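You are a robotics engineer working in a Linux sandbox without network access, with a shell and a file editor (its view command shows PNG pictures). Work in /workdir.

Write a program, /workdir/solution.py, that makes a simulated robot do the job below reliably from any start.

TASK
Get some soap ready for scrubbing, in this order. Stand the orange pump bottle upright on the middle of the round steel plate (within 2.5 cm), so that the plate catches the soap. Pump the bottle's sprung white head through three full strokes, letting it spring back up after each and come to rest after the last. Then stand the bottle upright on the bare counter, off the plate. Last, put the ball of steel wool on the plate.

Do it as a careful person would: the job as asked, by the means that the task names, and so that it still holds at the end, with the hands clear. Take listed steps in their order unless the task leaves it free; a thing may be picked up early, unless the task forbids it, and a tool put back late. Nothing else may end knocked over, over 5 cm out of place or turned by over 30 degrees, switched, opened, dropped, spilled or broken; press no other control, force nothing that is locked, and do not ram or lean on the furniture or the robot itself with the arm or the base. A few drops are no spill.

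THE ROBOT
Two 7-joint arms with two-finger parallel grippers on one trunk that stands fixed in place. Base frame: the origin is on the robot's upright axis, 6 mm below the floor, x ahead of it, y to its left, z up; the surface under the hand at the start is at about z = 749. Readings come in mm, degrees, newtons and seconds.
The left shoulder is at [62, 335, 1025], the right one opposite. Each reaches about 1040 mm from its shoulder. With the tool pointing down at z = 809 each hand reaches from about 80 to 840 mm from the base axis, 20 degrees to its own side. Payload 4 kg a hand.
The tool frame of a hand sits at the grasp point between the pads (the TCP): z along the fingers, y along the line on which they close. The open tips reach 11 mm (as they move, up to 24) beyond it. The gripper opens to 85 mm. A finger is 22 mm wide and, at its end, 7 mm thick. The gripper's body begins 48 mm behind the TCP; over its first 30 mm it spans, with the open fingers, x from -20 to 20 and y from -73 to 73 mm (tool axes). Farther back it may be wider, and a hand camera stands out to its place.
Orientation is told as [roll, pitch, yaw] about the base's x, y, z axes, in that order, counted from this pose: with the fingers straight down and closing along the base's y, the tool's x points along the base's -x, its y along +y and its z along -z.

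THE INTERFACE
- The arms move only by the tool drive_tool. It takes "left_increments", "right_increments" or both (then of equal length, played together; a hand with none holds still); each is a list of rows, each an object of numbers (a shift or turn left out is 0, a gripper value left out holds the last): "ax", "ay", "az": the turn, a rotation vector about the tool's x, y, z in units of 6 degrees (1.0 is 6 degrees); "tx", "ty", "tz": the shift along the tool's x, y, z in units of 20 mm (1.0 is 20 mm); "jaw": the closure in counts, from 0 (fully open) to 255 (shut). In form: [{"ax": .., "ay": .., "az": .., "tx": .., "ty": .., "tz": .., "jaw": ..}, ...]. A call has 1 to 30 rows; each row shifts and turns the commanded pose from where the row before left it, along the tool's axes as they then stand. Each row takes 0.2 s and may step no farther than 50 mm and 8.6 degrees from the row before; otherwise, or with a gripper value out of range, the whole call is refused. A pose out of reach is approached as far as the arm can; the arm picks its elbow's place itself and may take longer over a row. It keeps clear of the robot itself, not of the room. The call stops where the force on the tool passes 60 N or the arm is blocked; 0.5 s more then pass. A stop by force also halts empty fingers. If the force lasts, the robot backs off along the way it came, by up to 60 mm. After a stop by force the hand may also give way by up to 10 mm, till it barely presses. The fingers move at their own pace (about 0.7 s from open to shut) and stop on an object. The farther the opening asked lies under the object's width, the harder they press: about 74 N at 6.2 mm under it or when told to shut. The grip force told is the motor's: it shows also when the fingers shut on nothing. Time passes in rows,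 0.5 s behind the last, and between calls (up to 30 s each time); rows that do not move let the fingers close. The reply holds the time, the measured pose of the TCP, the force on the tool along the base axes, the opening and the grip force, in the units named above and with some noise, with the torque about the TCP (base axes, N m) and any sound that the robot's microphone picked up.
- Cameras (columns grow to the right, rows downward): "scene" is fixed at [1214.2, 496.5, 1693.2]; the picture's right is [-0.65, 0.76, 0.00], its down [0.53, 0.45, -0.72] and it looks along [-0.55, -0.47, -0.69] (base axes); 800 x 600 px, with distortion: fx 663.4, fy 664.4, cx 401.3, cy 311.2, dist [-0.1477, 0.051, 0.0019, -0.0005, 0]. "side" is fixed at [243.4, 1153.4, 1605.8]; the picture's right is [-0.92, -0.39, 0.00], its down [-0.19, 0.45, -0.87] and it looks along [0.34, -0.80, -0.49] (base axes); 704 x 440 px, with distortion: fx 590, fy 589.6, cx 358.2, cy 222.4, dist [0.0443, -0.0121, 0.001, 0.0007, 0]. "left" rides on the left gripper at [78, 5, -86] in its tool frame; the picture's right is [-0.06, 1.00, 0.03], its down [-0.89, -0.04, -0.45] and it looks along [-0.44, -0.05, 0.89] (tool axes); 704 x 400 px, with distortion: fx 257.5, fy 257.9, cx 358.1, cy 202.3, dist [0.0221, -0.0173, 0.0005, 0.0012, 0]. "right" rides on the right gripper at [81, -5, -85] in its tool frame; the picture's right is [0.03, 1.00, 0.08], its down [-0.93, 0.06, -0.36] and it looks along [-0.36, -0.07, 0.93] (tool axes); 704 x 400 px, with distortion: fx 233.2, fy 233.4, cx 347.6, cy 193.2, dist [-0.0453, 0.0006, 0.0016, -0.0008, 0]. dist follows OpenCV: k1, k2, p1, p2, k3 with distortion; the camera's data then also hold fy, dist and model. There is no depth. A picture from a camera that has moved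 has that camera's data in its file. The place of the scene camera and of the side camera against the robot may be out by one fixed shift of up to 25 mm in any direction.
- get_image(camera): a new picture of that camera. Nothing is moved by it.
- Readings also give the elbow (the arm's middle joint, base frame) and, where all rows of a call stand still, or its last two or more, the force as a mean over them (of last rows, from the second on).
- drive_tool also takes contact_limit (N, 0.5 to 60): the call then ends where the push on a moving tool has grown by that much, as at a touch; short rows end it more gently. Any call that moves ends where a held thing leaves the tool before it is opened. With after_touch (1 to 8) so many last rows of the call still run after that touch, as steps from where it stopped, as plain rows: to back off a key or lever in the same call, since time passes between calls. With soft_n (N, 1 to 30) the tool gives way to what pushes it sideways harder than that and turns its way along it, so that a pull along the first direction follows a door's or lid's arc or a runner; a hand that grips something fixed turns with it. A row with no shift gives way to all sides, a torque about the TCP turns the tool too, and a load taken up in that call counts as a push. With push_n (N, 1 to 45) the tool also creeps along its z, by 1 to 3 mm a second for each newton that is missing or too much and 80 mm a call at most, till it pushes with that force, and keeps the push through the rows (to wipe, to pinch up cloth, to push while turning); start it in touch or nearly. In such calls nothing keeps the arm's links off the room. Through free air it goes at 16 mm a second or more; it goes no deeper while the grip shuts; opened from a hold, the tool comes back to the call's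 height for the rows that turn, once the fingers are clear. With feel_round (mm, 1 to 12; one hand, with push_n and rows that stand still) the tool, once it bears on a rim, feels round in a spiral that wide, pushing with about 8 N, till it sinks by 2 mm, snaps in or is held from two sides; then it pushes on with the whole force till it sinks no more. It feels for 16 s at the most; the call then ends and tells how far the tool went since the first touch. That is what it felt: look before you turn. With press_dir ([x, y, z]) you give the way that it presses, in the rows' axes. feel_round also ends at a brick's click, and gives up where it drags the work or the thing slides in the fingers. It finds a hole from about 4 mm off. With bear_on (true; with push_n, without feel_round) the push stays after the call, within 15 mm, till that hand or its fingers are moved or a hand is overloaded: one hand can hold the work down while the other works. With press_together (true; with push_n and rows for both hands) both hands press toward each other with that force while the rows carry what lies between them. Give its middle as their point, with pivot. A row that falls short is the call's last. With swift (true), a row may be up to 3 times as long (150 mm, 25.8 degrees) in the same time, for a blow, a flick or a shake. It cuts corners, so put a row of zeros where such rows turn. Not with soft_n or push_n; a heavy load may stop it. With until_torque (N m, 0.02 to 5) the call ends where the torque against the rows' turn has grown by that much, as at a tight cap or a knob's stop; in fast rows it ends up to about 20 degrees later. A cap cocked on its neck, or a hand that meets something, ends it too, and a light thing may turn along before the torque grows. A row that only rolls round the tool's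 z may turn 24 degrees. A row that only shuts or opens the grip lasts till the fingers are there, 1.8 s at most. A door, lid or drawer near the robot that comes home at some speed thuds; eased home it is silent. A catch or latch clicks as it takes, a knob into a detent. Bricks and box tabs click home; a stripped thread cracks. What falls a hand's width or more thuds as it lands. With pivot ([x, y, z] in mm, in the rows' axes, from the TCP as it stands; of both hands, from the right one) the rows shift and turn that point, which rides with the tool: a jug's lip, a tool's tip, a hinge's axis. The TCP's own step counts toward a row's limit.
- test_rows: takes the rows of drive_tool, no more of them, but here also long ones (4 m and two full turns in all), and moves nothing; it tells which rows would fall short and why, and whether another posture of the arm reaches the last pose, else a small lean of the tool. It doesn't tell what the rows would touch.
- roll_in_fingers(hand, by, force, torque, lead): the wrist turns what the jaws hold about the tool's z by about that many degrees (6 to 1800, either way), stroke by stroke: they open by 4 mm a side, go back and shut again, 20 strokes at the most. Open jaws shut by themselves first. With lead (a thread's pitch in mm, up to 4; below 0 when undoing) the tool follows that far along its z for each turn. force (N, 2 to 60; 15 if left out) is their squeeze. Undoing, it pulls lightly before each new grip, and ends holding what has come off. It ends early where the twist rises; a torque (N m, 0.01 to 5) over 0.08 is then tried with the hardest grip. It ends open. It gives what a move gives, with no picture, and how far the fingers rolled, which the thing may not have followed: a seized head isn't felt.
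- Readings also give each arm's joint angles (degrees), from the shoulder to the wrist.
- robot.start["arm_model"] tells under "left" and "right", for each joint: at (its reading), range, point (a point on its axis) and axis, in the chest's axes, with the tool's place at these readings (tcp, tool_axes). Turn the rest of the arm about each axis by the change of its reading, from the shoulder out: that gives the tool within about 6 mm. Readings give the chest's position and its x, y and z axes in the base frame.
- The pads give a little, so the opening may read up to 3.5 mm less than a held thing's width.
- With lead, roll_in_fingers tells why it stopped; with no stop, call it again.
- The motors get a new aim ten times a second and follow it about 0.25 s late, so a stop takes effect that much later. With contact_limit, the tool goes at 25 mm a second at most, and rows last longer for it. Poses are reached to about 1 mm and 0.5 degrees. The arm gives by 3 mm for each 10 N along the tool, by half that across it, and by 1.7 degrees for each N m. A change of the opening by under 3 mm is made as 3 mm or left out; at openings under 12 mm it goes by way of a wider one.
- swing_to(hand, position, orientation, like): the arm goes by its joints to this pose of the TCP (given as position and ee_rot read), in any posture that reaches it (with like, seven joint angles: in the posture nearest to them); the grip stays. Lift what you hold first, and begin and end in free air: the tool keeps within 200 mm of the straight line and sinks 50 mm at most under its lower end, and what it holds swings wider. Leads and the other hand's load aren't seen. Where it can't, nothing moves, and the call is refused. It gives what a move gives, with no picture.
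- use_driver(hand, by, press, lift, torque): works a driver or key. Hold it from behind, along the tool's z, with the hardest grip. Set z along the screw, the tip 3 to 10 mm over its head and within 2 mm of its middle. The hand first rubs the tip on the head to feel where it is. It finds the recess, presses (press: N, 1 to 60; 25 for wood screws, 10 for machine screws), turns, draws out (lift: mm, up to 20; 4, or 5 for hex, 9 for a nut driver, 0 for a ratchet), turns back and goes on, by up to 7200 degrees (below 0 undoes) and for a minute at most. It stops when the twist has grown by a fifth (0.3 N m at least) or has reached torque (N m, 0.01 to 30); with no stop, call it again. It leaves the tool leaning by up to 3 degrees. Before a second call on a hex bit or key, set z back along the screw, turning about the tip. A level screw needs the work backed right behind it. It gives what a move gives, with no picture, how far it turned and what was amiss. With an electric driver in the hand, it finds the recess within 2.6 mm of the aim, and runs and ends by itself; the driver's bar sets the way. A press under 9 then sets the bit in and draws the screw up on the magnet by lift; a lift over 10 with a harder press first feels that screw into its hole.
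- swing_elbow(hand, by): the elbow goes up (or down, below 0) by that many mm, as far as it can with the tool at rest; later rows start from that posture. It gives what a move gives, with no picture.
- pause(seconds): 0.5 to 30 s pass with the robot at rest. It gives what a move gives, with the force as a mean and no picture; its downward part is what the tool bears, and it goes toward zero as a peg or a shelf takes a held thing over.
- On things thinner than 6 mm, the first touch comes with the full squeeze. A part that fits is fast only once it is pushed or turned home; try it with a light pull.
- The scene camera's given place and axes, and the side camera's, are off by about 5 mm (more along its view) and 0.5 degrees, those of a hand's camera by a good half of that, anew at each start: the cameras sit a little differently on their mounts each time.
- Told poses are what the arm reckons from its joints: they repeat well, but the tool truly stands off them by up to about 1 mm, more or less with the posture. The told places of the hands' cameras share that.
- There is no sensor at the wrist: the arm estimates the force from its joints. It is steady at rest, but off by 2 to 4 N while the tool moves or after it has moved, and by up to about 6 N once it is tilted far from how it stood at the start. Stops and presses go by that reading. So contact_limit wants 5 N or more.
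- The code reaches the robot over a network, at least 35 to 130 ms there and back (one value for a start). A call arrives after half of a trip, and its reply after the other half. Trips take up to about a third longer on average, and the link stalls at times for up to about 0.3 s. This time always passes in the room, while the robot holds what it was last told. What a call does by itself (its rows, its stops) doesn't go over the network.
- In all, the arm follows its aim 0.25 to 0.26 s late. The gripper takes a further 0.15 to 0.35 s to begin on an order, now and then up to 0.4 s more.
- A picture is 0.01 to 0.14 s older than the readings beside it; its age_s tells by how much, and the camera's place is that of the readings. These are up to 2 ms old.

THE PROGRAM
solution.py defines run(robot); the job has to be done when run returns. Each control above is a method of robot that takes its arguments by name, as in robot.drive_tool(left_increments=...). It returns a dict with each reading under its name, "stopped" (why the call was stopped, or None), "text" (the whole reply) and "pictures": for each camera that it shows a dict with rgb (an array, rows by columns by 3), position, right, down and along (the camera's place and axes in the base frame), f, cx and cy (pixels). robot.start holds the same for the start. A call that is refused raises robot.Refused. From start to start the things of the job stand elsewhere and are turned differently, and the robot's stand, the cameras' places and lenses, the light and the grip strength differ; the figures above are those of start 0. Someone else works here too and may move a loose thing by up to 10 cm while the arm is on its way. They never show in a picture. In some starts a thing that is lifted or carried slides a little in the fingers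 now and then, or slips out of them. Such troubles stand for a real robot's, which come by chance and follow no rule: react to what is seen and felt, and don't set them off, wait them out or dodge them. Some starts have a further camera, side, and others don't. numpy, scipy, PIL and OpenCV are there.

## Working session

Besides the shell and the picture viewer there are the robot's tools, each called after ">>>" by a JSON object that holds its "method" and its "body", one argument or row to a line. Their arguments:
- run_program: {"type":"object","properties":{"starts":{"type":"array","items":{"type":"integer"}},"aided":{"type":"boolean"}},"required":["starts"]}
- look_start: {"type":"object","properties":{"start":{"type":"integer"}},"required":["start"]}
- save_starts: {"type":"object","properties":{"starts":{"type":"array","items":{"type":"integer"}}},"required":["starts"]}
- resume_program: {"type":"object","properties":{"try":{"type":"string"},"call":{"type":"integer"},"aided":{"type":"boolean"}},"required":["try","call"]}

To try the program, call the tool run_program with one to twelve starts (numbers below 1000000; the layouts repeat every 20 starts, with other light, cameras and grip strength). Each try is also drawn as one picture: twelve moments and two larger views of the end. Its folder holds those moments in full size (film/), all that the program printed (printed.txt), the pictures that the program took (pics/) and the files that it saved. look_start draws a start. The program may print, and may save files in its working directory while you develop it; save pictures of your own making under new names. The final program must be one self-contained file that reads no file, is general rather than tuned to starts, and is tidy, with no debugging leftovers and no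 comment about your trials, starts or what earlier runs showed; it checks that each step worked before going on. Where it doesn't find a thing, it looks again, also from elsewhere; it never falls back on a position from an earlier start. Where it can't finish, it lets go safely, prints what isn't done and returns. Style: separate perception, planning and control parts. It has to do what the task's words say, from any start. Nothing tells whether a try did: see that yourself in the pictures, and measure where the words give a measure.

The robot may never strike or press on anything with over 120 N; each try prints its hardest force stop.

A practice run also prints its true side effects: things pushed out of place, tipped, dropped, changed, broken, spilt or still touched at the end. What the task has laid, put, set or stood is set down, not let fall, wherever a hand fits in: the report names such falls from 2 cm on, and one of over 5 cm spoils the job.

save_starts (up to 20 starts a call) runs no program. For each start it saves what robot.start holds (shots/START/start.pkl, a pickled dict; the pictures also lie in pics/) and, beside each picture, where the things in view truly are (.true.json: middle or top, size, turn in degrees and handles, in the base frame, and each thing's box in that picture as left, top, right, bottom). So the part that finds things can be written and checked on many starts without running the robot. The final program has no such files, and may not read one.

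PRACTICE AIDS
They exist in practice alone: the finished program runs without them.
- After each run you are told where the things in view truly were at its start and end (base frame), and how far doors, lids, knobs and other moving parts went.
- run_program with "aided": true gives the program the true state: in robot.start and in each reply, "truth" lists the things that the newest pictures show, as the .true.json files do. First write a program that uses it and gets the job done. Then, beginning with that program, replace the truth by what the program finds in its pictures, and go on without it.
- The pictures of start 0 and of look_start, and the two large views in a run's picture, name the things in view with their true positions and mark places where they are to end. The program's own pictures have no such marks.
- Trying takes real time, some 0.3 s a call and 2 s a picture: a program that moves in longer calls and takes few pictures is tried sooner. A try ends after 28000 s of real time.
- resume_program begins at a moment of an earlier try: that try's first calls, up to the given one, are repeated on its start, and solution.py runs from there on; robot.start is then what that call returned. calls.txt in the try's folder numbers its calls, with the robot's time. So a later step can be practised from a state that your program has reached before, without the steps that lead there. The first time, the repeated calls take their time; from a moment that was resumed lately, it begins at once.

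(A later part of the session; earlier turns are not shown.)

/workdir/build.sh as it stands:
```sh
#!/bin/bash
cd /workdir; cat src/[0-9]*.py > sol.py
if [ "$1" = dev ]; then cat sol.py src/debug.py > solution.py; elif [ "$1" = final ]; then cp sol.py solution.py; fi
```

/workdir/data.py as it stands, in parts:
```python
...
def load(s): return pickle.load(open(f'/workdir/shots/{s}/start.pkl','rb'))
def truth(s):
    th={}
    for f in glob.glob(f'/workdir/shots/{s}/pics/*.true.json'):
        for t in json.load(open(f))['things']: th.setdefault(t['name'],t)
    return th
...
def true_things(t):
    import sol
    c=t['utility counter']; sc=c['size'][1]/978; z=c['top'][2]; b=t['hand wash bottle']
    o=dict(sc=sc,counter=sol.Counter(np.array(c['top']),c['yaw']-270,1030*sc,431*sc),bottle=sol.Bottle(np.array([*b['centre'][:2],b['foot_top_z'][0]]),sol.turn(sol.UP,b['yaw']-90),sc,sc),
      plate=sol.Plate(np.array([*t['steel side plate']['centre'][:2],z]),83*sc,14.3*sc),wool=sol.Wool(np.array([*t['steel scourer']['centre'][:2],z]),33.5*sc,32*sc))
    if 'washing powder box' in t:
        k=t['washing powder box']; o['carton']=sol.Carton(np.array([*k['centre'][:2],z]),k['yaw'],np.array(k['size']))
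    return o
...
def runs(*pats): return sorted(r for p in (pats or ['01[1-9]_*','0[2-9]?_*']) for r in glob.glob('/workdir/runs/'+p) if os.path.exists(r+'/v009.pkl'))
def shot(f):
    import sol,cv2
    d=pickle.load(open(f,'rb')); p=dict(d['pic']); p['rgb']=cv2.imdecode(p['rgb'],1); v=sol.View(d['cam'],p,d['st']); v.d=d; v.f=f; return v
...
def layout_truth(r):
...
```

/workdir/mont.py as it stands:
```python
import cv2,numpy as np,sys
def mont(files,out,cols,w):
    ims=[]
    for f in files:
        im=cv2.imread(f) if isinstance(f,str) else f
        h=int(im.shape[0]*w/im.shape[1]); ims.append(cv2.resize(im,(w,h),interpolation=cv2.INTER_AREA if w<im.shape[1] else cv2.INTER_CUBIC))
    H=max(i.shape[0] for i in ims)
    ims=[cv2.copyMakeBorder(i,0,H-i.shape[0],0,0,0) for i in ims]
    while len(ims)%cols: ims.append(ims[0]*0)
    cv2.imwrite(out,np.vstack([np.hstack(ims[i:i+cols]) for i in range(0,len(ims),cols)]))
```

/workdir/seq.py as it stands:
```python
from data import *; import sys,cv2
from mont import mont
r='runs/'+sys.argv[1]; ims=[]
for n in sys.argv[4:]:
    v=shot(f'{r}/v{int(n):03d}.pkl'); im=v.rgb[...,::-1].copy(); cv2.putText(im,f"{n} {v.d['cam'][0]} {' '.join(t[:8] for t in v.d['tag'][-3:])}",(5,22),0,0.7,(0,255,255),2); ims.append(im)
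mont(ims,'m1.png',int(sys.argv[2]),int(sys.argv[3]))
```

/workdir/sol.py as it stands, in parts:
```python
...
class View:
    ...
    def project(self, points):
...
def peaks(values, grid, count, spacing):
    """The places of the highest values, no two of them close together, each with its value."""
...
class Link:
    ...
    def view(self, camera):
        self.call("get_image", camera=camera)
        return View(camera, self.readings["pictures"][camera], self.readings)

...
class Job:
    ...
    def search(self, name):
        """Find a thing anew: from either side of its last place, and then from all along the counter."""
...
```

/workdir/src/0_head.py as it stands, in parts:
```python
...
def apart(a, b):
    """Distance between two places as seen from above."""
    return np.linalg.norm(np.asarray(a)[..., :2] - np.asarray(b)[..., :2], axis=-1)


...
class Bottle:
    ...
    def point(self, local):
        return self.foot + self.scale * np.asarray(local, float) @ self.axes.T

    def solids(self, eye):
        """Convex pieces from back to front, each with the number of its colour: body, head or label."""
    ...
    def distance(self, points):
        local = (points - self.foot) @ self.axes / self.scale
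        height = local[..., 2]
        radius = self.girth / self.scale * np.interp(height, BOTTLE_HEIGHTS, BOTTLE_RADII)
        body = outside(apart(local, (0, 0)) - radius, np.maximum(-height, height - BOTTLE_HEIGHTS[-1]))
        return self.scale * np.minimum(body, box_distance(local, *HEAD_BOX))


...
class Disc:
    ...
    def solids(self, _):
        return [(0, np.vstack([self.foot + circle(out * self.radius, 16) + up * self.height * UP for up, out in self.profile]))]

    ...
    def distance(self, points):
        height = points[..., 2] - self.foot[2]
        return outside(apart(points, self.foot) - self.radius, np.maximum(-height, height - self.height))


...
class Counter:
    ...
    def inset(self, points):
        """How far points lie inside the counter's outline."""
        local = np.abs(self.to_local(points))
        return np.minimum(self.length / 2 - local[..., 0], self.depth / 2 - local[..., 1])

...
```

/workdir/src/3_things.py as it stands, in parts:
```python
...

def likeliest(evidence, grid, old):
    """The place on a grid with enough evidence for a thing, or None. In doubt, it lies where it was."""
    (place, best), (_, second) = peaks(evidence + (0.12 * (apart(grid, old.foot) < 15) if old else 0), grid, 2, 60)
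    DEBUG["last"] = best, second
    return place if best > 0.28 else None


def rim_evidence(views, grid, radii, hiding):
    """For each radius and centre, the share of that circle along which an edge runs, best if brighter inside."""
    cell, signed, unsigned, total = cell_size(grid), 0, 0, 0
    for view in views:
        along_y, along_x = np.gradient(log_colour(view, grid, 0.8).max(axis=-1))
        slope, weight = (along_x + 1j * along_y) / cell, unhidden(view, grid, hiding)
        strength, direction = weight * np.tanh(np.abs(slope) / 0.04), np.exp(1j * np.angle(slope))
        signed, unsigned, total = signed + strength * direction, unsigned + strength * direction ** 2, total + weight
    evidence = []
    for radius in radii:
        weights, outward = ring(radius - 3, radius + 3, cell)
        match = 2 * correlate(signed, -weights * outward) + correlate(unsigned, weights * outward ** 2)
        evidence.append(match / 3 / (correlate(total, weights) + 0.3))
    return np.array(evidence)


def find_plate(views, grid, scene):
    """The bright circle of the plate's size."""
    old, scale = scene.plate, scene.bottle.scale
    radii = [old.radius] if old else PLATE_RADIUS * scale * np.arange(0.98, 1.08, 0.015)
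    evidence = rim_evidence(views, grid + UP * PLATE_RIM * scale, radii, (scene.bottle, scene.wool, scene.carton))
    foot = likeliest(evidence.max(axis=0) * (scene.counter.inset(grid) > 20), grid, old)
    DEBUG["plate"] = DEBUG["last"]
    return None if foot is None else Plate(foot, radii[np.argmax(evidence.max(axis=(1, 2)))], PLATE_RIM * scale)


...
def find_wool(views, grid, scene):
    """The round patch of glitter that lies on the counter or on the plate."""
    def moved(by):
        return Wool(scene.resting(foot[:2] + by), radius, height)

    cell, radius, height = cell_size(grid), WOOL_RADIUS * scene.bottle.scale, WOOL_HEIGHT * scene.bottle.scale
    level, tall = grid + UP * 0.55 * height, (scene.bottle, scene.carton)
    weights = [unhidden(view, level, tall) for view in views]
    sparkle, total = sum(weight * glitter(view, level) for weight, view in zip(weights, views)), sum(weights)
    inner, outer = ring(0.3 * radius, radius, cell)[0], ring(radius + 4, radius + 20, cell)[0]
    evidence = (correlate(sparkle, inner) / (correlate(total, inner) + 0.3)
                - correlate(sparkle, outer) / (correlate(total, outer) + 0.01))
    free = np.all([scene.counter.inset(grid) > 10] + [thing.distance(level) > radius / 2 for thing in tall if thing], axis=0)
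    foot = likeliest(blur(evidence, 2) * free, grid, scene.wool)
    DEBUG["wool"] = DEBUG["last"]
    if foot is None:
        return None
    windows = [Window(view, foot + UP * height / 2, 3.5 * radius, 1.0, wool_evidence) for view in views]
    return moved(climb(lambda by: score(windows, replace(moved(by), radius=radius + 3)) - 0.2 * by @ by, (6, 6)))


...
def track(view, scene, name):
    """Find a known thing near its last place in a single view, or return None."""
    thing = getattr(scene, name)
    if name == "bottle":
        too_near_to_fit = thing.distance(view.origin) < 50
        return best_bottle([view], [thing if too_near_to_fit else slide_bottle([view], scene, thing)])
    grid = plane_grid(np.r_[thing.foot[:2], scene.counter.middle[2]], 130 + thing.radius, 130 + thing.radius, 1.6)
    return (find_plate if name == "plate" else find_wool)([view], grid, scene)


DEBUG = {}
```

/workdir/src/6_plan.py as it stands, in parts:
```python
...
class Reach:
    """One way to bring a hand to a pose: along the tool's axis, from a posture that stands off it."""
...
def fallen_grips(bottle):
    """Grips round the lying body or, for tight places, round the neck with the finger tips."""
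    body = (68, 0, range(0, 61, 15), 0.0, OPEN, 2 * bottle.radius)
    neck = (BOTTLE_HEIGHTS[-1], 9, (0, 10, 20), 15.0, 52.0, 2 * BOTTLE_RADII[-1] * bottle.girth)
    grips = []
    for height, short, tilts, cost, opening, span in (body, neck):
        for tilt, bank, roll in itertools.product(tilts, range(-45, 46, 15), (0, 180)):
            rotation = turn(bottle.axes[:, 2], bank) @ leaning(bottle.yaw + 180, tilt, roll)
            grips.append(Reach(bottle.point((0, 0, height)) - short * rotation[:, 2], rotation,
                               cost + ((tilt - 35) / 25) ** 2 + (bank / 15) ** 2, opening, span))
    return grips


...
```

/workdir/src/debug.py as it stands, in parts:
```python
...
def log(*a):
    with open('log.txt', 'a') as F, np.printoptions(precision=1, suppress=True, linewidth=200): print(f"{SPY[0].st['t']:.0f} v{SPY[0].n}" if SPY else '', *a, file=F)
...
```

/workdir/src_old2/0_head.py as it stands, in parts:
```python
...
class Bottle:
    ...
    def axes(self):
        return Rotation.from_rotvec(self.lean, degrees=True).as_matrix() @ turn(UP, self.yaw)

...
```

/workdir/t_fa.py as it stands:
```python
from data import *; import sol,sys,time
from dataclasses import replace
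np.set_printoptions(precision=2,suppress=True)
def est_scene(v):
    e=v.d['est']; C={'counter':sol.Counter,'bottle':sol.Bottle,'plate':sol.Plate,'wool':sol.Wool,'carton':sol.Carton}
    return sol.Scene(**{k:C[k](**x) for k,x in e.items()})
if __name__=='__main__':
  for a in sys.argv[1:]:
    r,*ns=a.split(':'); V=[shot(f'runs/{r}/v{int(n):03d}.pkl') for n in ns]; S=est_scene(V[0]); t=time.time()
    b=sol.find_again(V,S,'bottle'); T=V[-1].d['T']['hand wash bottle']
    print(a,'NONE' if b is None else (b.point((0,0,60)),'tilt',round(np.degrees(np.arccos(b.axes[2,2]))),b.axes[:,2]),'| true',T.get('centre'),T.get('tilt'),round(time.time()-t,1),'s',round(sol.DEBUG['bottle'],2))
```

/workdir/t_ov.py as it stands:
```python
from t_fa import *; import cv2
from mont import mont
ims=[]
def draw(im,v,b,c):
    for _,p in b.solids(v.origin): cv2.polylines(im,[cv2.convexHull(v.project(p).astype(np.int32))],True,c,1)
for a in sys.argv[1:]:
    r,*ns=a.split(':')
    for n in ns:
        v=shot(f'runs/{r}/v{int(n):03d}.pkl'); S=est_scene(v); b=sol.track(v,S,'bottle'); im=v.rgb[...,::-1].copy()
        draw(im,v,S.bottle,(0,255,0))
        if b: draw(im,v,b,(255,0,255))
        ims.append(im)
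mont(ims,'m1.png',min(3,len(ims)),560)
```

View /workdir/m1.png

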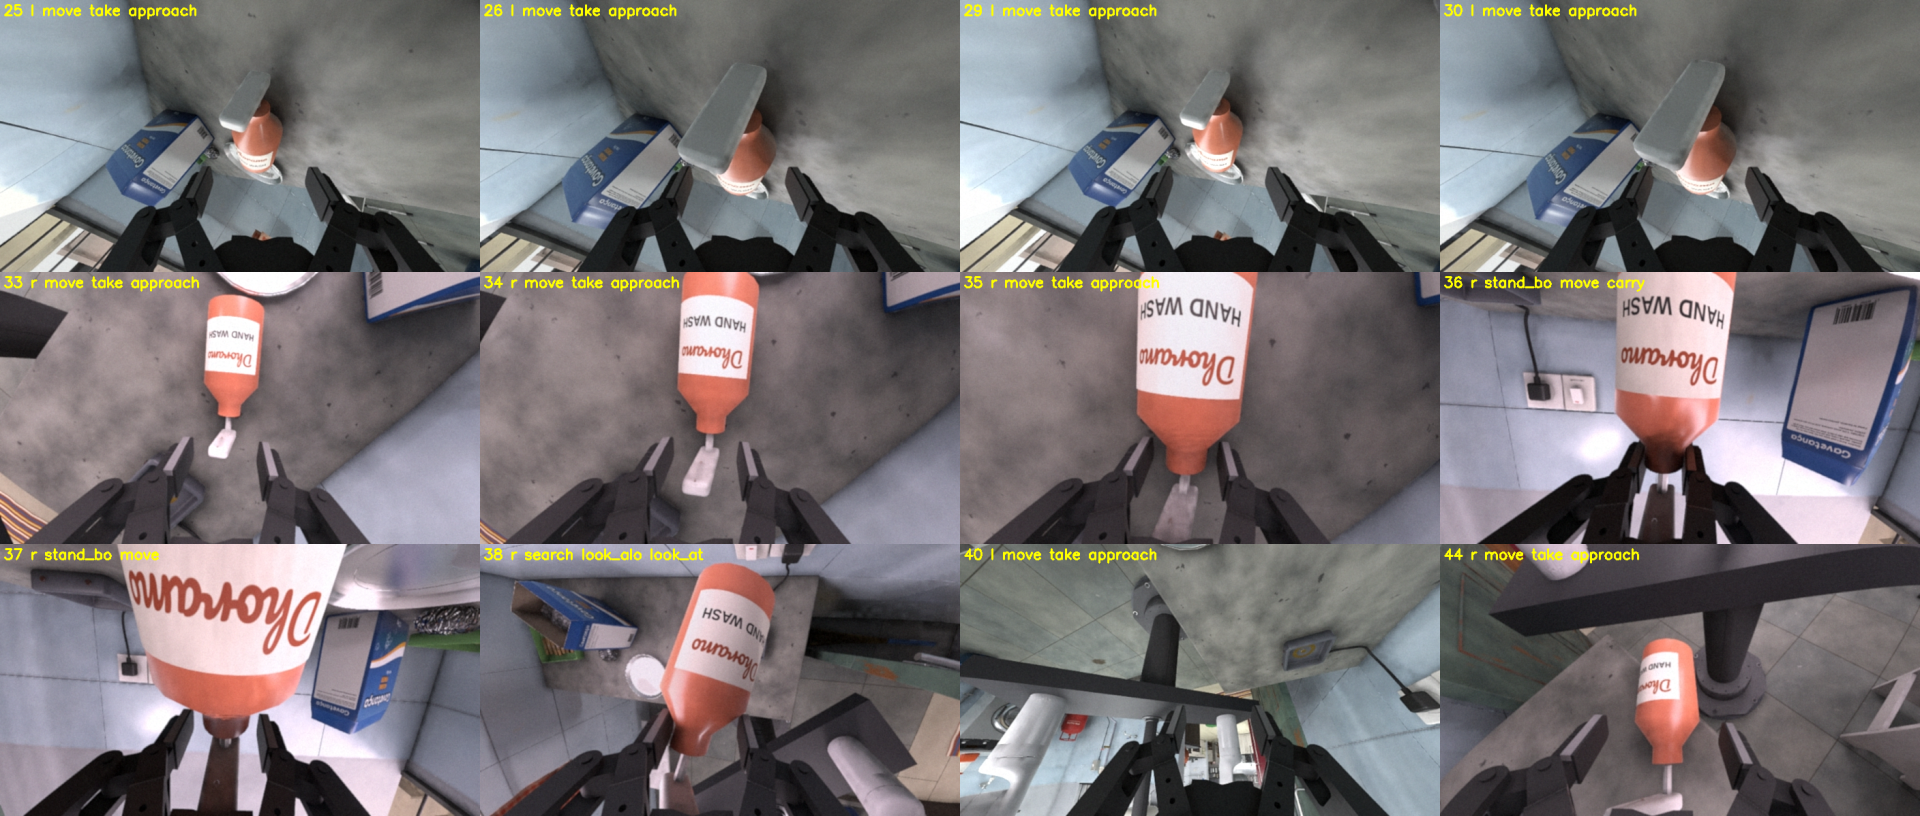

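```bash
cd /workdir && export OMP_NUM_THREADS=1 && grep -B3 "holds" runs/017_start7/log.txt | cut -c1-150 | head -16; grep -E "pick|carry|lower" runs/017_start7/log.txt | cut -c1-130 | head -14; python3 - <<'EOF'
import pickle,glob
last=None
for f in sorted(glob.glob('/workdir/runs/017_start14/v*.pkl')):
    d=pickle.load(open(f,'rb')); c=d['T'].get('steel side plate',{}).get('centre')
    if c!=last: print(f[-8:],c,d['tag'][-3:],d['st']['t']); last=c
EOF
grep -E "lift|v9 " runs/017_start14/log.txt | cut -c1-150 | head -24
```

```text
67 v11   drv r 10 [404.9, -148.1, 885.3] [-0.4, 0.6, 1.4] 62.1 0.0 -0.0 0
67 v12 track bottle [ 406.7 -147.4  724. ] -171 err [-4.3  1.6 -0. ] -1 q 86.0 (0.1s)
69 v12   drv r 3 [405.3, -147.5, 885.2] [-0.4, -0.5, 1.8] 20.8 25.7 -0.0 1
69 v12 holds -> True (0.0s)
--
106 v16   drv r 10 [626.0, -95.8, 767.1] [1.0, 0.0, 2.1] 52.4 0.1 -0.0 89
106 v17 track bottle [ 501.9 -142.   764.7] 21 LYING [ 0.9  0.4 -0. ] err [-72.1 -22.   44.7] 178 q 28.0 (0.1s)
108 v17   drv r 3 [626.4, -96.1, 767.6] [0.8, 0.2, 1.0] 34.8 26.1 -0.0 89
108 v17 holds -> False (0.0s)
--
141 v21   drv r 10 [622.1, -91.7, 766.0] [-1.5, 0.3, 0.9] 52.4 0.0 -0.0 89
141 v22 track bottle [ 497.  -146.7  766.3] 24 LYING [ 0.9  0.4 -0.1] err [-76.  -29.7  48.3] -179 q 53.0 (0.1s)
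143 v22   drv r 3 [622.6, -91.4, 766.8] [0.3, 0.6, 1.2] 36.5 25.0 -0.0 89
143 v22 holds -> False (0.0s)
--
175 v26   drv r 10 [572.5, -112.9, 760.7] [-0.3, -0.3, 2.0] 84.8 0.1 -0.0 89
49 v9 pick right tilt 10 cost 1.5 span 22 [ 26.   7.  -5. 113.   5.  50. -23.] (1.7s)
69 v12 carry [ 705.6 -124.   728. ] turn 0 cost 0.0 (0.0s)
86 v14 pick right tilt 10 cost 29.6 span 28 [22. 64.  2. 33. -1. 93. -0.] (1.5s)
120 v19 pick right tilt 10 cost 28.5 span 28 [22. 64. -1. 33.  1. 92. -1.] (1.9s)
154 v24 pick right tilt 21 cost 15.7 span 66 [12. 63. -6. 42. -8. 92. 10.] (1.4s)
177 v27 carry [812.5 108.2 724. ] turn -95 cost 12.7 (0.1s)
190 v28 lower -> True (0.0s)
194 v29 pick left tilt 20 cost 1.9 span 22 [18. 54.  2. 38.  1. 68. -7.] (0.4s)
227 v34 pick left tilt 20 cost 1.8 span 22 [21. 40.  4. 65. -3. 55. -0.] (0.7s)
243 v37 carry [ 705.3 -121.2  728. ] turn 0 cost 0.0 (0.0s)
264 v39 pick left tilt 20 cost 1.9 span 22 [ 28.  44.   3.  58.   3.  59. -12.] (0.8s)
278 v42 carry [ 705.3 -121.2  728. ] turn 0 cost 0.0 (0.0s)
286 v43 lower -> True (0.0s)
383 v49 pick left tilt 20 cost 1.9 span 22 [ 40.  53.   4.  38.   4.  70. -23.] (1.3s)
v001.pkl [460.0, 431.0, 761.0] ['__init__'] 0.0
v010.pkl [482.0, 349.0, 761.0] ['move', 'take', 'approach'] 54.7
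v013.pkl [482.0, 348.0, 761.0] ['search', 'look_along_counter', 'look_at'] 78.4
v018.pkl [482.0, 349.0, 761.0] ['stand_bottle_on_plate', 'move', 'carry'] 112.4
v023.pkl [482.0, 350.0, 761.0] ['pump'] 156.3
v025.pkl [483.0, 350.0, 761.0] ['move', 'take', 'approach'] 207.2
v028.pkl [483.0, 349.0, 761.0] ['stand_bottle_aside', 'move', 'carry'] 219.6
v038.pkl [484.0, 347.0, 761.0] ['lay_wool_on_plate', 'move', 'carry'] 291.9
20 v9 survey_scene 1.125 
20 v9 probe left tilt 0 cost 1.0 span 0 [  6.  31.  -0. 107.   0.  42.  -7.] (0.3s)
26 v9   drv l 3 [457.3, 679.1, 1191.0] [-0.4, -1.3, 0.0] 0.0 53.3 -0.0 0
31 v9   drv l 10 [486.4, 280.8, 792.0] [0.7, -0.6, -0.1] 0.0 53.1 -0.0 0
34 v9   drv l 27 [486.3, 281.0, 780.9] [1.1, -0.3, 1.3] 0.0 52.7 -0.0 0
34 v9 STOPPED drive_tool stopped in row 13 (left hand): the force on the tool changed by as much as was asked; the commanded pose now l
34 v9 lift 5.1 counter [579.1 475.4 757.2] -94 err [2.1 8.4 4.2] 0 (0.0s)
36 v9   drv l 6 [486.3, 281.0, 845.9] [-0.2, -0.3, -1.5] 0.0 52.4 -0.0 0
36 v9 pick left tilt 0 cost 1.8 span 23 [ 20.  10.  -1. 100.   0.  70.  56.] (1.7s)
54 v9   drv l 3 [401.6, 198.9, 1022.2] [-0.2, 1.0, -0.7] 62.5 0.0 -0.0 0
55 v9   drv l 1 [400.6, 199.5, 1022.1] [-0.2, 0.3, -0.8] 62.5 0.0 -0.0 0
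```

```bash
cd /workdir; python3 - <<'EOF'
import glob,re,numpy as np,collections
D=collections.defaultdict(list)
for f in glob.glob('/workdir/runs/01[4-7]*/log.txt'):
    for l in open(f):
        m=re.search(r'(track|find_again) (plate|wool) .*q \[(.*?)\]',l)
        if m: D[m[1],m[2]].append([float(x) for x in m[3].split()])
for k,v in D.items():
    v=np.array(v); print(k,len(v),'best',np.sort(v[:,0])[:14],np.median(v[:,0]),'second',np.sort(v[:,1])[-8:])
EOF
```

```text
('track', 'plate') 150 best [32. 33. 35. 35. 36. 36. 37. 38. 39. 39. 39. 39. 39. 40.] 57.0 second [20. 20. 20. 20. 20. 21. 23. 24.]
('find_again', 'plate') 46 best [47. 50. 54. 55. 56. 56. 56. 56. 59. 60. 60. 61. 62. 62.] 67.0 second [22. 23. 24. 24. 25. 25. 26. 28.]
('track', 'wool') 121 best [38. 41. 41. 42. 42. 42. 43. 44. 44. 44. 44. 45. 46. 47.] 69.0 second [24. 24. 26. 28. 28. 29. 31. 34.]
('find_again', 'wool') 15 best [55. 63. 65. 66. 67. 68. 69. 71. 71. 72. 72. 73. 73. 74.] 71.0 second [24. 25. 26. 27. 27. 29. 33. 34.]
```

```bash
cd /workdir && cat t_s.py
```

```text
from data import *; import sol,time,sys,cv2
from multiprocessing import Pool
from mont import mont
np.set_printoptions(precision=0,suppress=True,linewidth=200)
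def ce(c,tc): m=tc.to_local(c.middle); return [m[0]-(c.length-tc.length)/2,m[0]+(c.length-tc.length)/2,m[1]-(c.depth-tc.depth)/2,m[1]+(c.depth-tc.depth)/2]
def f(r):
    V=[v for v in shots(r) if not v.d['tag'] or v.d['tag'][0] in('survey','__init__')]; T=scene_of(V[0]); z=min(V[0].d['st'][h+'_position'][2] for h in sol.HANDS); t0=time.time()
    F=[v for v in V if 'look_at' not in v.d['tag']]
    g=sol.first_sight([v for v in F if v.d['cam']!='side'],z-560,z-120) or sol.first_sight(F,z-560,z-120); S=sol.survey_scene(V,g); D=sol.DEBUG
    pickle.dump(S,open(r+'/scene.pkl','wb')); k=S.carton; e=lambda n:sol.apart(getattr(S,n).foot,getattr(T,n).foot) if getattr(S,n) else 999
    ke=[e('carton'),(k.yaw-T.carton.yaw+90)%180-90,k.size[2]-T.carton.size[2]] if T.carton and k else [np.nan]*3
    G=S.counter.grid(3.0); v=V[-2]; im=v.sample(v.rgb,G).astype(np.uint8)[...,::-1].copy()
    if S.clutter: cv2.drawContours(im,cv2.findContours((S.clutter.gaps==0).astype(np.uint8),1,1)[0],-1,(0,0,255),1)
    return r[-8:],np.r_[ce(g.counter,T.counter),ce(S.counter,T.counter),e('bottle'),1000*(S.bottle.scale-T.bottle.scale),e('plate'),S.plate.radius-T.plate.radius,100*np.array(D['plate']),e('wool'),100*np.array(D['wool']),ke,time.time()-t0],im[::-1]
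R=Pool(2).map(f,runs(*sys.argv[1:])); E=np.array([r[1] for r in R]); print('l r f b|l r f b|B s|P r e e2|W e e2|K yaw h|t'); print(np.nanpercentile(E,[0,15,50,85,100],axis=0))
for n,e,_ in R:
    if np.abs(e[[1,2,3,5,6,7]]).max()>30 or e[[8,10,14,17]].max()>12: print(n,e)
mont([r[2] for r in R[:20]],'m1.png',5,340)
```

```bash
cd /workdir && export OMP_NUM_THREADS=1 && python3 - <<'EOF'
p='src/3_things.py'; s=open(p).read()
old=s[s.index('def likeliest'):s.index('def rim_evidence')]
new='''def likeliest(evidence, grid, old, enough):
    """The place on a grid with enough evidence for a thing, or None. In doubt, it lies where it was."""
    (place, best), (_, second) = peaks(evidence + (0.45 * enough * (apart(grid, old.foot) < 15) if old else 0), grid, 2, 60)
    DEBUG["last"] = best, second
    return place if best > enough else None


'''
s=s.replace(old,new)
s=s.replace("(scene.counter.inset(grid) > 20), grid, old)","(scene.counter.inset(grid) > 20), grid, old, 0.28)")
s=s.replace("free, grid, scene.wool)","free, grid, scene.wool, 0.38)")
s=s.replace("too_near_to_fit = thing.distance(view.origin) < 50","too_near_to_fit = thing.fallen and thing.distance(view.origin) < 95")
open(p,'w').write(s)

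p='src/6_plan.py'; s=open(p).read()
s=s.replace('''    """Grips round the lying body or, for tight places, round the neck with the finger tips."""''','''    """Grips round the lying body or, for tight places, round the neck, unless the nozzle would catch in the hand."""''')
s=s.replace('''            grips.append(Reach(bottle.point((0, 0, height)) - short * rotation[:, 2], rotation,
                               cost + ((tilt - 35) / 25) ** 2 + (bank / 15) ** 2, opening, span))
''','''            if not short or bottle.axes[:, 0] @ rotation[:, 2] > -0.5:
                grips.append(Reach(bottle.point((0, 0, height)) - short * rotation[:, 2], rotation,
                                   cost + ((tilt - 35) / 25) ** 2 + (bank / 15) ** 2, opening, span))
''')
open(p,'w').write(s)
EOF
./build.sh dev; time python3 t_s.py; python3 t_ov.py 017_start7:15:16:17:20:21:22
```

```text
l r f b|l r f b|B s|P r e e2|W e e2|K yaw h|t
[[-36. -11. -15. -22. -25.  -7.  -5.  -2.   1. -36.   1.  -5.  37.  15.   1.  44.  20.   1.  -2. -14.   4.]
 [-20.  -4.  -6.  -1. -17.  -4.  -0.   2.   1. -15.   1.   0.  44.  19.   2.  51.  23.   4.  -1.   1.   4.]
 [ -4.   3.  -1.   9. -13.   1.   3.   7.   2.   1.   3.   2.  59.  22.   3.  59.  26.   5.   1.   8.   5.]
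 [  6.   6.   7.  13.  -5.   3.   8.   9.   5.   8.   4.   2.  73.  26.   4.  66.  29.   8.   6.  17.   5.]
 [ 34.  15.  11.  19.  -1.   6.   9.  13.   7.  16.   6.   3.  78.  27.   7.  71.  34. 307.  12.  19.   6.]]
2_start1 [-3.  3.  3. -1. -9.  2.  1.  7.  1.  9.  2.  2. 75. 21.  2. 55. 26. 13.  6.  5.  6.]
4_start1 [-3.  3.  3. -1. -9.  2.  1.  8.  1.  4.  1.  3. 73. 22.  2. 56. 26. 14.  7.  4.  5.]
_start18 [  2.   3.   4.   9. -13.   2.   2.   7.   1.   1.   2.   2.  66.  27.   3.  59.  29. 307.  12.  12.   4.]
7_start1 [-3.  3.  2. -1. -9.  2.  1.  7.  2.  7.  2.  2. 74. 23.  3. 55. 26. 15.  7.  4.  6.]
real	2m3.864s
user	3m22.555s
sys	0m15.126s
```

View /workdir/m1.png

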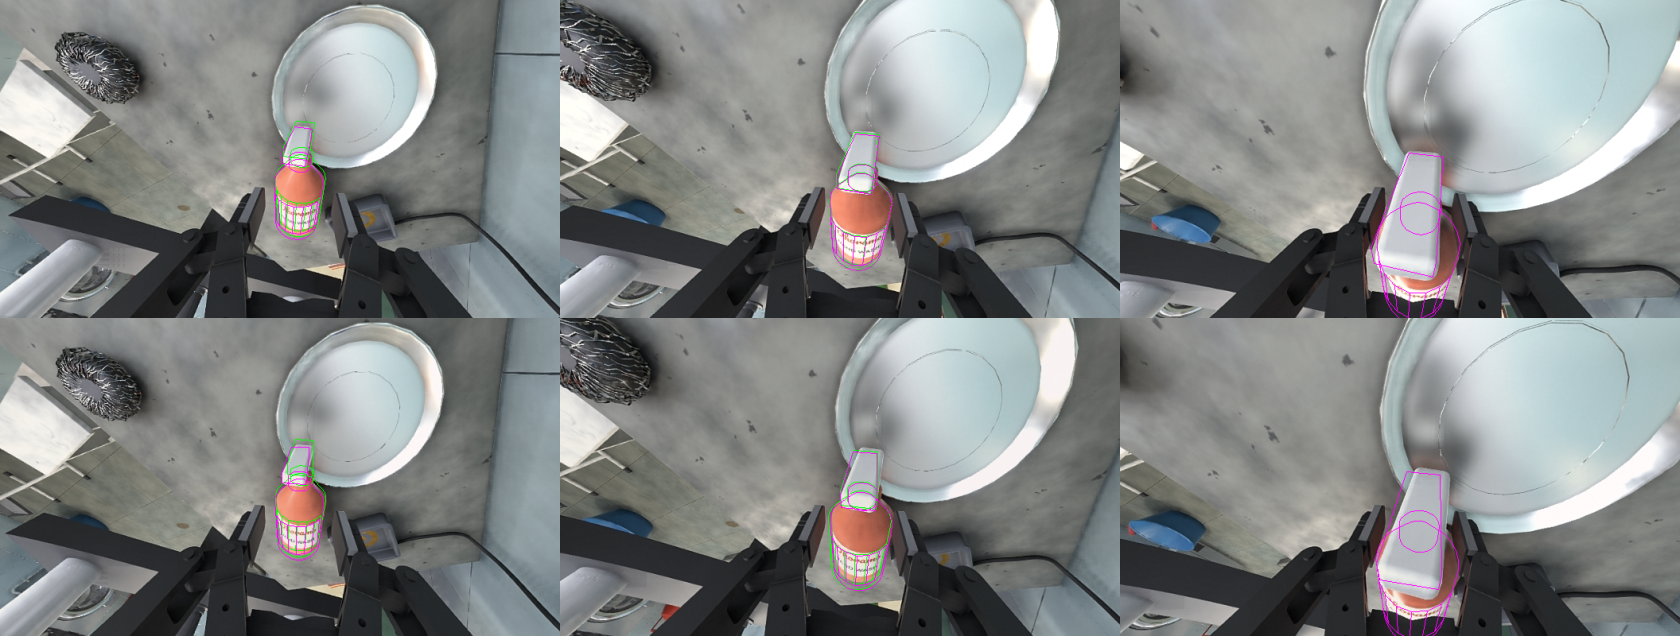

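```bash
cd /workdir && export OMP_NUM_THREADS=1 && cat > t_tmp.py <<'EOF'
from t_fa import *; import cv2
from mont import mont
r='runs/014_start18'; S=pickle.load(open(r+'/scene.pkl','rb')); ims=[]
for s in (18,38,5058): print(s,truth(s).get('washing powder box',{}).get('centre'),truth(s)['utility counter']['top'])
print(S.carton)
for n in (1,7,8,9):
    v=shot(f'{r}/v{n:03d}.pkl'); im=v.rgb[...,::-1].copy(); print(v.d['T'].get('washing powder box',{}).get('centre'))
    for _,p in S.carton.solids(v.origin): cv2.polylines(im,[cv2.convexHull(v.project(p).astype(np.int32))],True,(0,255,0),1)
    ims.append(im)
mont(ims,'m1.png',2,600)
EOF
python3 t_tmp.py
```

```text
18 None [766.0, -103.0, 752.0]
38 None [766.0, -103.0, 752.0]
5058 None [766.0, -103.0, 752.0]
Carton(foot=array([ 898.62, -111.94,  749.18]), yaw=np.float64(46.1883779453254), size=array([183.09,  97.04, 239.61]))
None
None
[898.0, -113.0, 866.0]
[898.0, -113.0, 866.0]
```

View /workdir/m1.png

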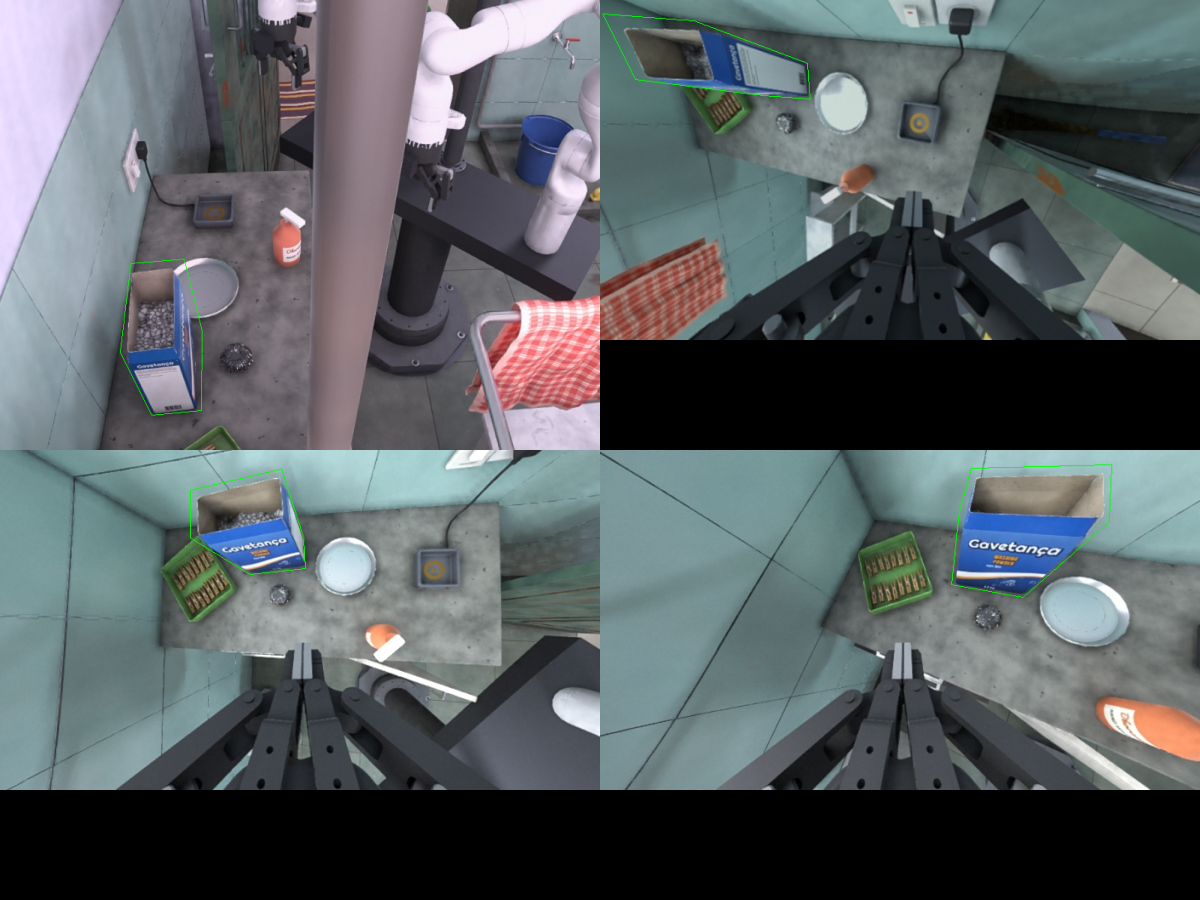

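```bash
cd /workdir && cat > moved.py <<'EOF'
from data import *; import sys
for r in runs(*sys.argv[1:]):
    last={}; o=[]
    for f in sorted(glob.glob(r+'/v*.pkl')):
        d=pickle.load(open(f,'rb'))
        for n,t in d['T'].items():
            c=t.get('centre')
            if c is None or any(k in n for k in ('hand wash','peg','clip')) or ('scourer' in n and 'lay_wool_on_plate' in d['tag'] and 'approach' not in d['tag']): 
                if 'scourer' in n: last[n]=c
                continue
            if n in last and np.linalg.norm(np.subtract(c,last[n]))>8: o.append((f[-8:-4],n,last[n],c,d['tag'][-1]))
            last[n]=c
    if o: print(r[14:],*o[:4],sep='\n    ')
EOF
python3 moved.py | cut -c1-150; python3 -c "
from data import *
print(layout_truth('/workdir/runs/014_start18').get('washing powder box'))"
```

```text
012_start1
    ('v028', 'washing powder box', [906.0, -141.0, 882.0], [921.0, -179.0, 882.0], 'carry')
013_start12
    ('v032', 'washing powder box', [938.0, 14.0, 885.0], [693.0, -185.0, 526.0], 'carry')
    ('v033', 'washing powder box', [693.0, -185.0, 526.0], [938.0, 14.0, 885.0], 'move')
013_start7
    ('v027', 'steel side plate', [703.0, -124.0, 731.0], [713.0, -153.0, 731.0], 'carry')
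014_start18
    ('v017', 'washing powder box', [898.0, -113.0, 866.0], [447.0, -321.0, 511.0], 'approach')
    ('v018', 'washing powder box', [447.0, -321.0, 511.0], [898.0, -113.0, 866.0], 'carry')
    ('v027', 'washing powder box', [898.0, -113.0, 866.0], [597.0, -167.0, 511.0], 'approach')
    ('v029', 'washing powder box', [597.0, -167.0, 511.0], [447.0, -321.0, 511.0], 'move')
015_start0
    ('v010', 'washing powder box', [930.0, -68.0, 861.0], [484.0, -307.0, 511.0], 'approach')
    ('v013', 'washing powder box', [484.0, -307.0, 511.0], [930.0, -68.0, 861.0], 'carry')
015_start2
    ('v038', 'steel side plate', [663.0, 73.0, 867.0], [667.0, 63.0, 867.0], 'carry')
015_start7
    ('v010', 'steel side plate', [704.0, -122.0, 731.0], [716.0, -43.0, 731.0], 'approach')
016_start0
    ('v010', 'washing powder box', [930.0, -68.0, 861.0], [484.0, -307.0, 511.0], 'approach')
    ('v018', 'washing powder box', [484.0, -307.0, 511.0], [930.0, -68.0, 861.0], 'carry')
    ('v034', 'washing powder box', [930.0, -68.0, 861.0], [484.0, -307.0, 511.0], 'move')
    ('v035', 'washing powder box', [484.0, -307.0, 511.0], [930.0, -68.0, 861.0], 'approach')
016_start12
    ('v023', 'steel side plate', [717.0, 33.0, 778.0], [712.0, 19.0, 778.0], 'look_at')
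    ('v026', 'washing powder box', [938.0, 14.0, 885.0], [693.0, -185.0, 526.0], 'approach')
    ('v030', 'washing powder box', [693.0, -185.0, 526.0], [938.0, 14.0, 885.0], 'approach')
    ('v038', 'washing powder box', [938.0, 14.0, 885.0], [693.0, -185.0, 526.0], 'carry')
017_start1
    ('v028', 'washing powder box', [906.0, -141.0, 882.0], [920.0, -176.0, 882.0], 'look_at')
017_start12
    ('v025', 'washing powder box', [938.0, 14.0, 885.0], [693.0, -185.0, 526.0], 'approach')
    ('v027', 'washing powder box', [693.0, -185.0, 526.0], [488.0, -332.0, 526.0], 'approach')
    ('v028', 'washing powder box', [488.0, -332.0, 526.0], [693.0, -185.0, 526.0], 'carry')
    ('v030', 'washing powder box', [693.0, -185.0, 526.0], [938.0, 14.0, 885.0], 'approach')
017_start14
    ('v010', 'steel side plate', [460.0, 431.0, 761.0], [482.0, 349.0, 761.0], 'approach')
017_start9
    ('v038', 'steel side plate', [397.0, 402.0, 784.0], [388.0, 403.0, 784.0], 'carry')
{'name': 'washing powder box', 'centre': [597.0, -167.0, 511.0], 'size': [177.0, 91.0, 228.0], 'yaw': -146.0, 'tilt': 0, 'foot_top_z': [397.0, 626.0]}
```

```bash
cd /workdir && export OMP_NUM_THREADS=1; sed -i "s/if c is None or any/if c is None or c[2]<600 or any/" moved.py; grep -E "pick|press|probe|carry|HOOK|LIKE|carton" runs/017_start1/log.txt | cut -c1-140; python3 seq.py 017_start1 4 480 8 13 14 15 17 19 20 22 23 24 27 28
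```

```text
16 v6 LIKE off right [45. -3. 36. 71.  5. 95. 23.] [53.6, -3.4, 43.8, 70.8, 6.1, 95.2, 21.7]
    carton [ 894.4 -132.4  764.5] 51 (4.3s)
31 v9 probe right tilt 0 cost 1.0 span 0 [ 10.  42.   8.  81.  -6.  57. -41.] (0.3s)
48 v9 pick right tilt 10 cost 2.0 span 24 [ 30.  21.   8.  83.   4.  68. -44.] (1.5s)
63 v12 carry [ 756.8 -305.8  770.8] turn 25 cost 0.1 (0.0s)
77 v14 press right tilt 15 cost 0.7 span 0 [ 3. 44.  1. 45. -1. 76. -2.] (0.1s)
112 v17 press -> True (0.1s)
139 v18 press -> True (0.1s)
166 v19 press -> True (0.1s)
168 v19 pick right tilt 10 cost 1.6 span 24 [ 2. 49.  1. 34. -1. 87.  1.] (0.3s)
181 v22 carry [ 514.9 -165.4  766.8] turn 0 cost 1.9 (0.1s)
189 v22 HOOK tipped False
199 v24 pick left tilt 50 cost 13.5 span 53 [ 27.  57.  10.  75.  37.  -1. -48.] (0.5s)
228 v27 HOOK wool False
238 v29 pick right tilt 30 cost 9.8 span 53 [   0.   48.   10.   72.  -43.   47. -104.] (0.6s)
254 v32 carry [ 758.2 -307.2  770.8] turn -25 cost 0.5 (0.0s)
```

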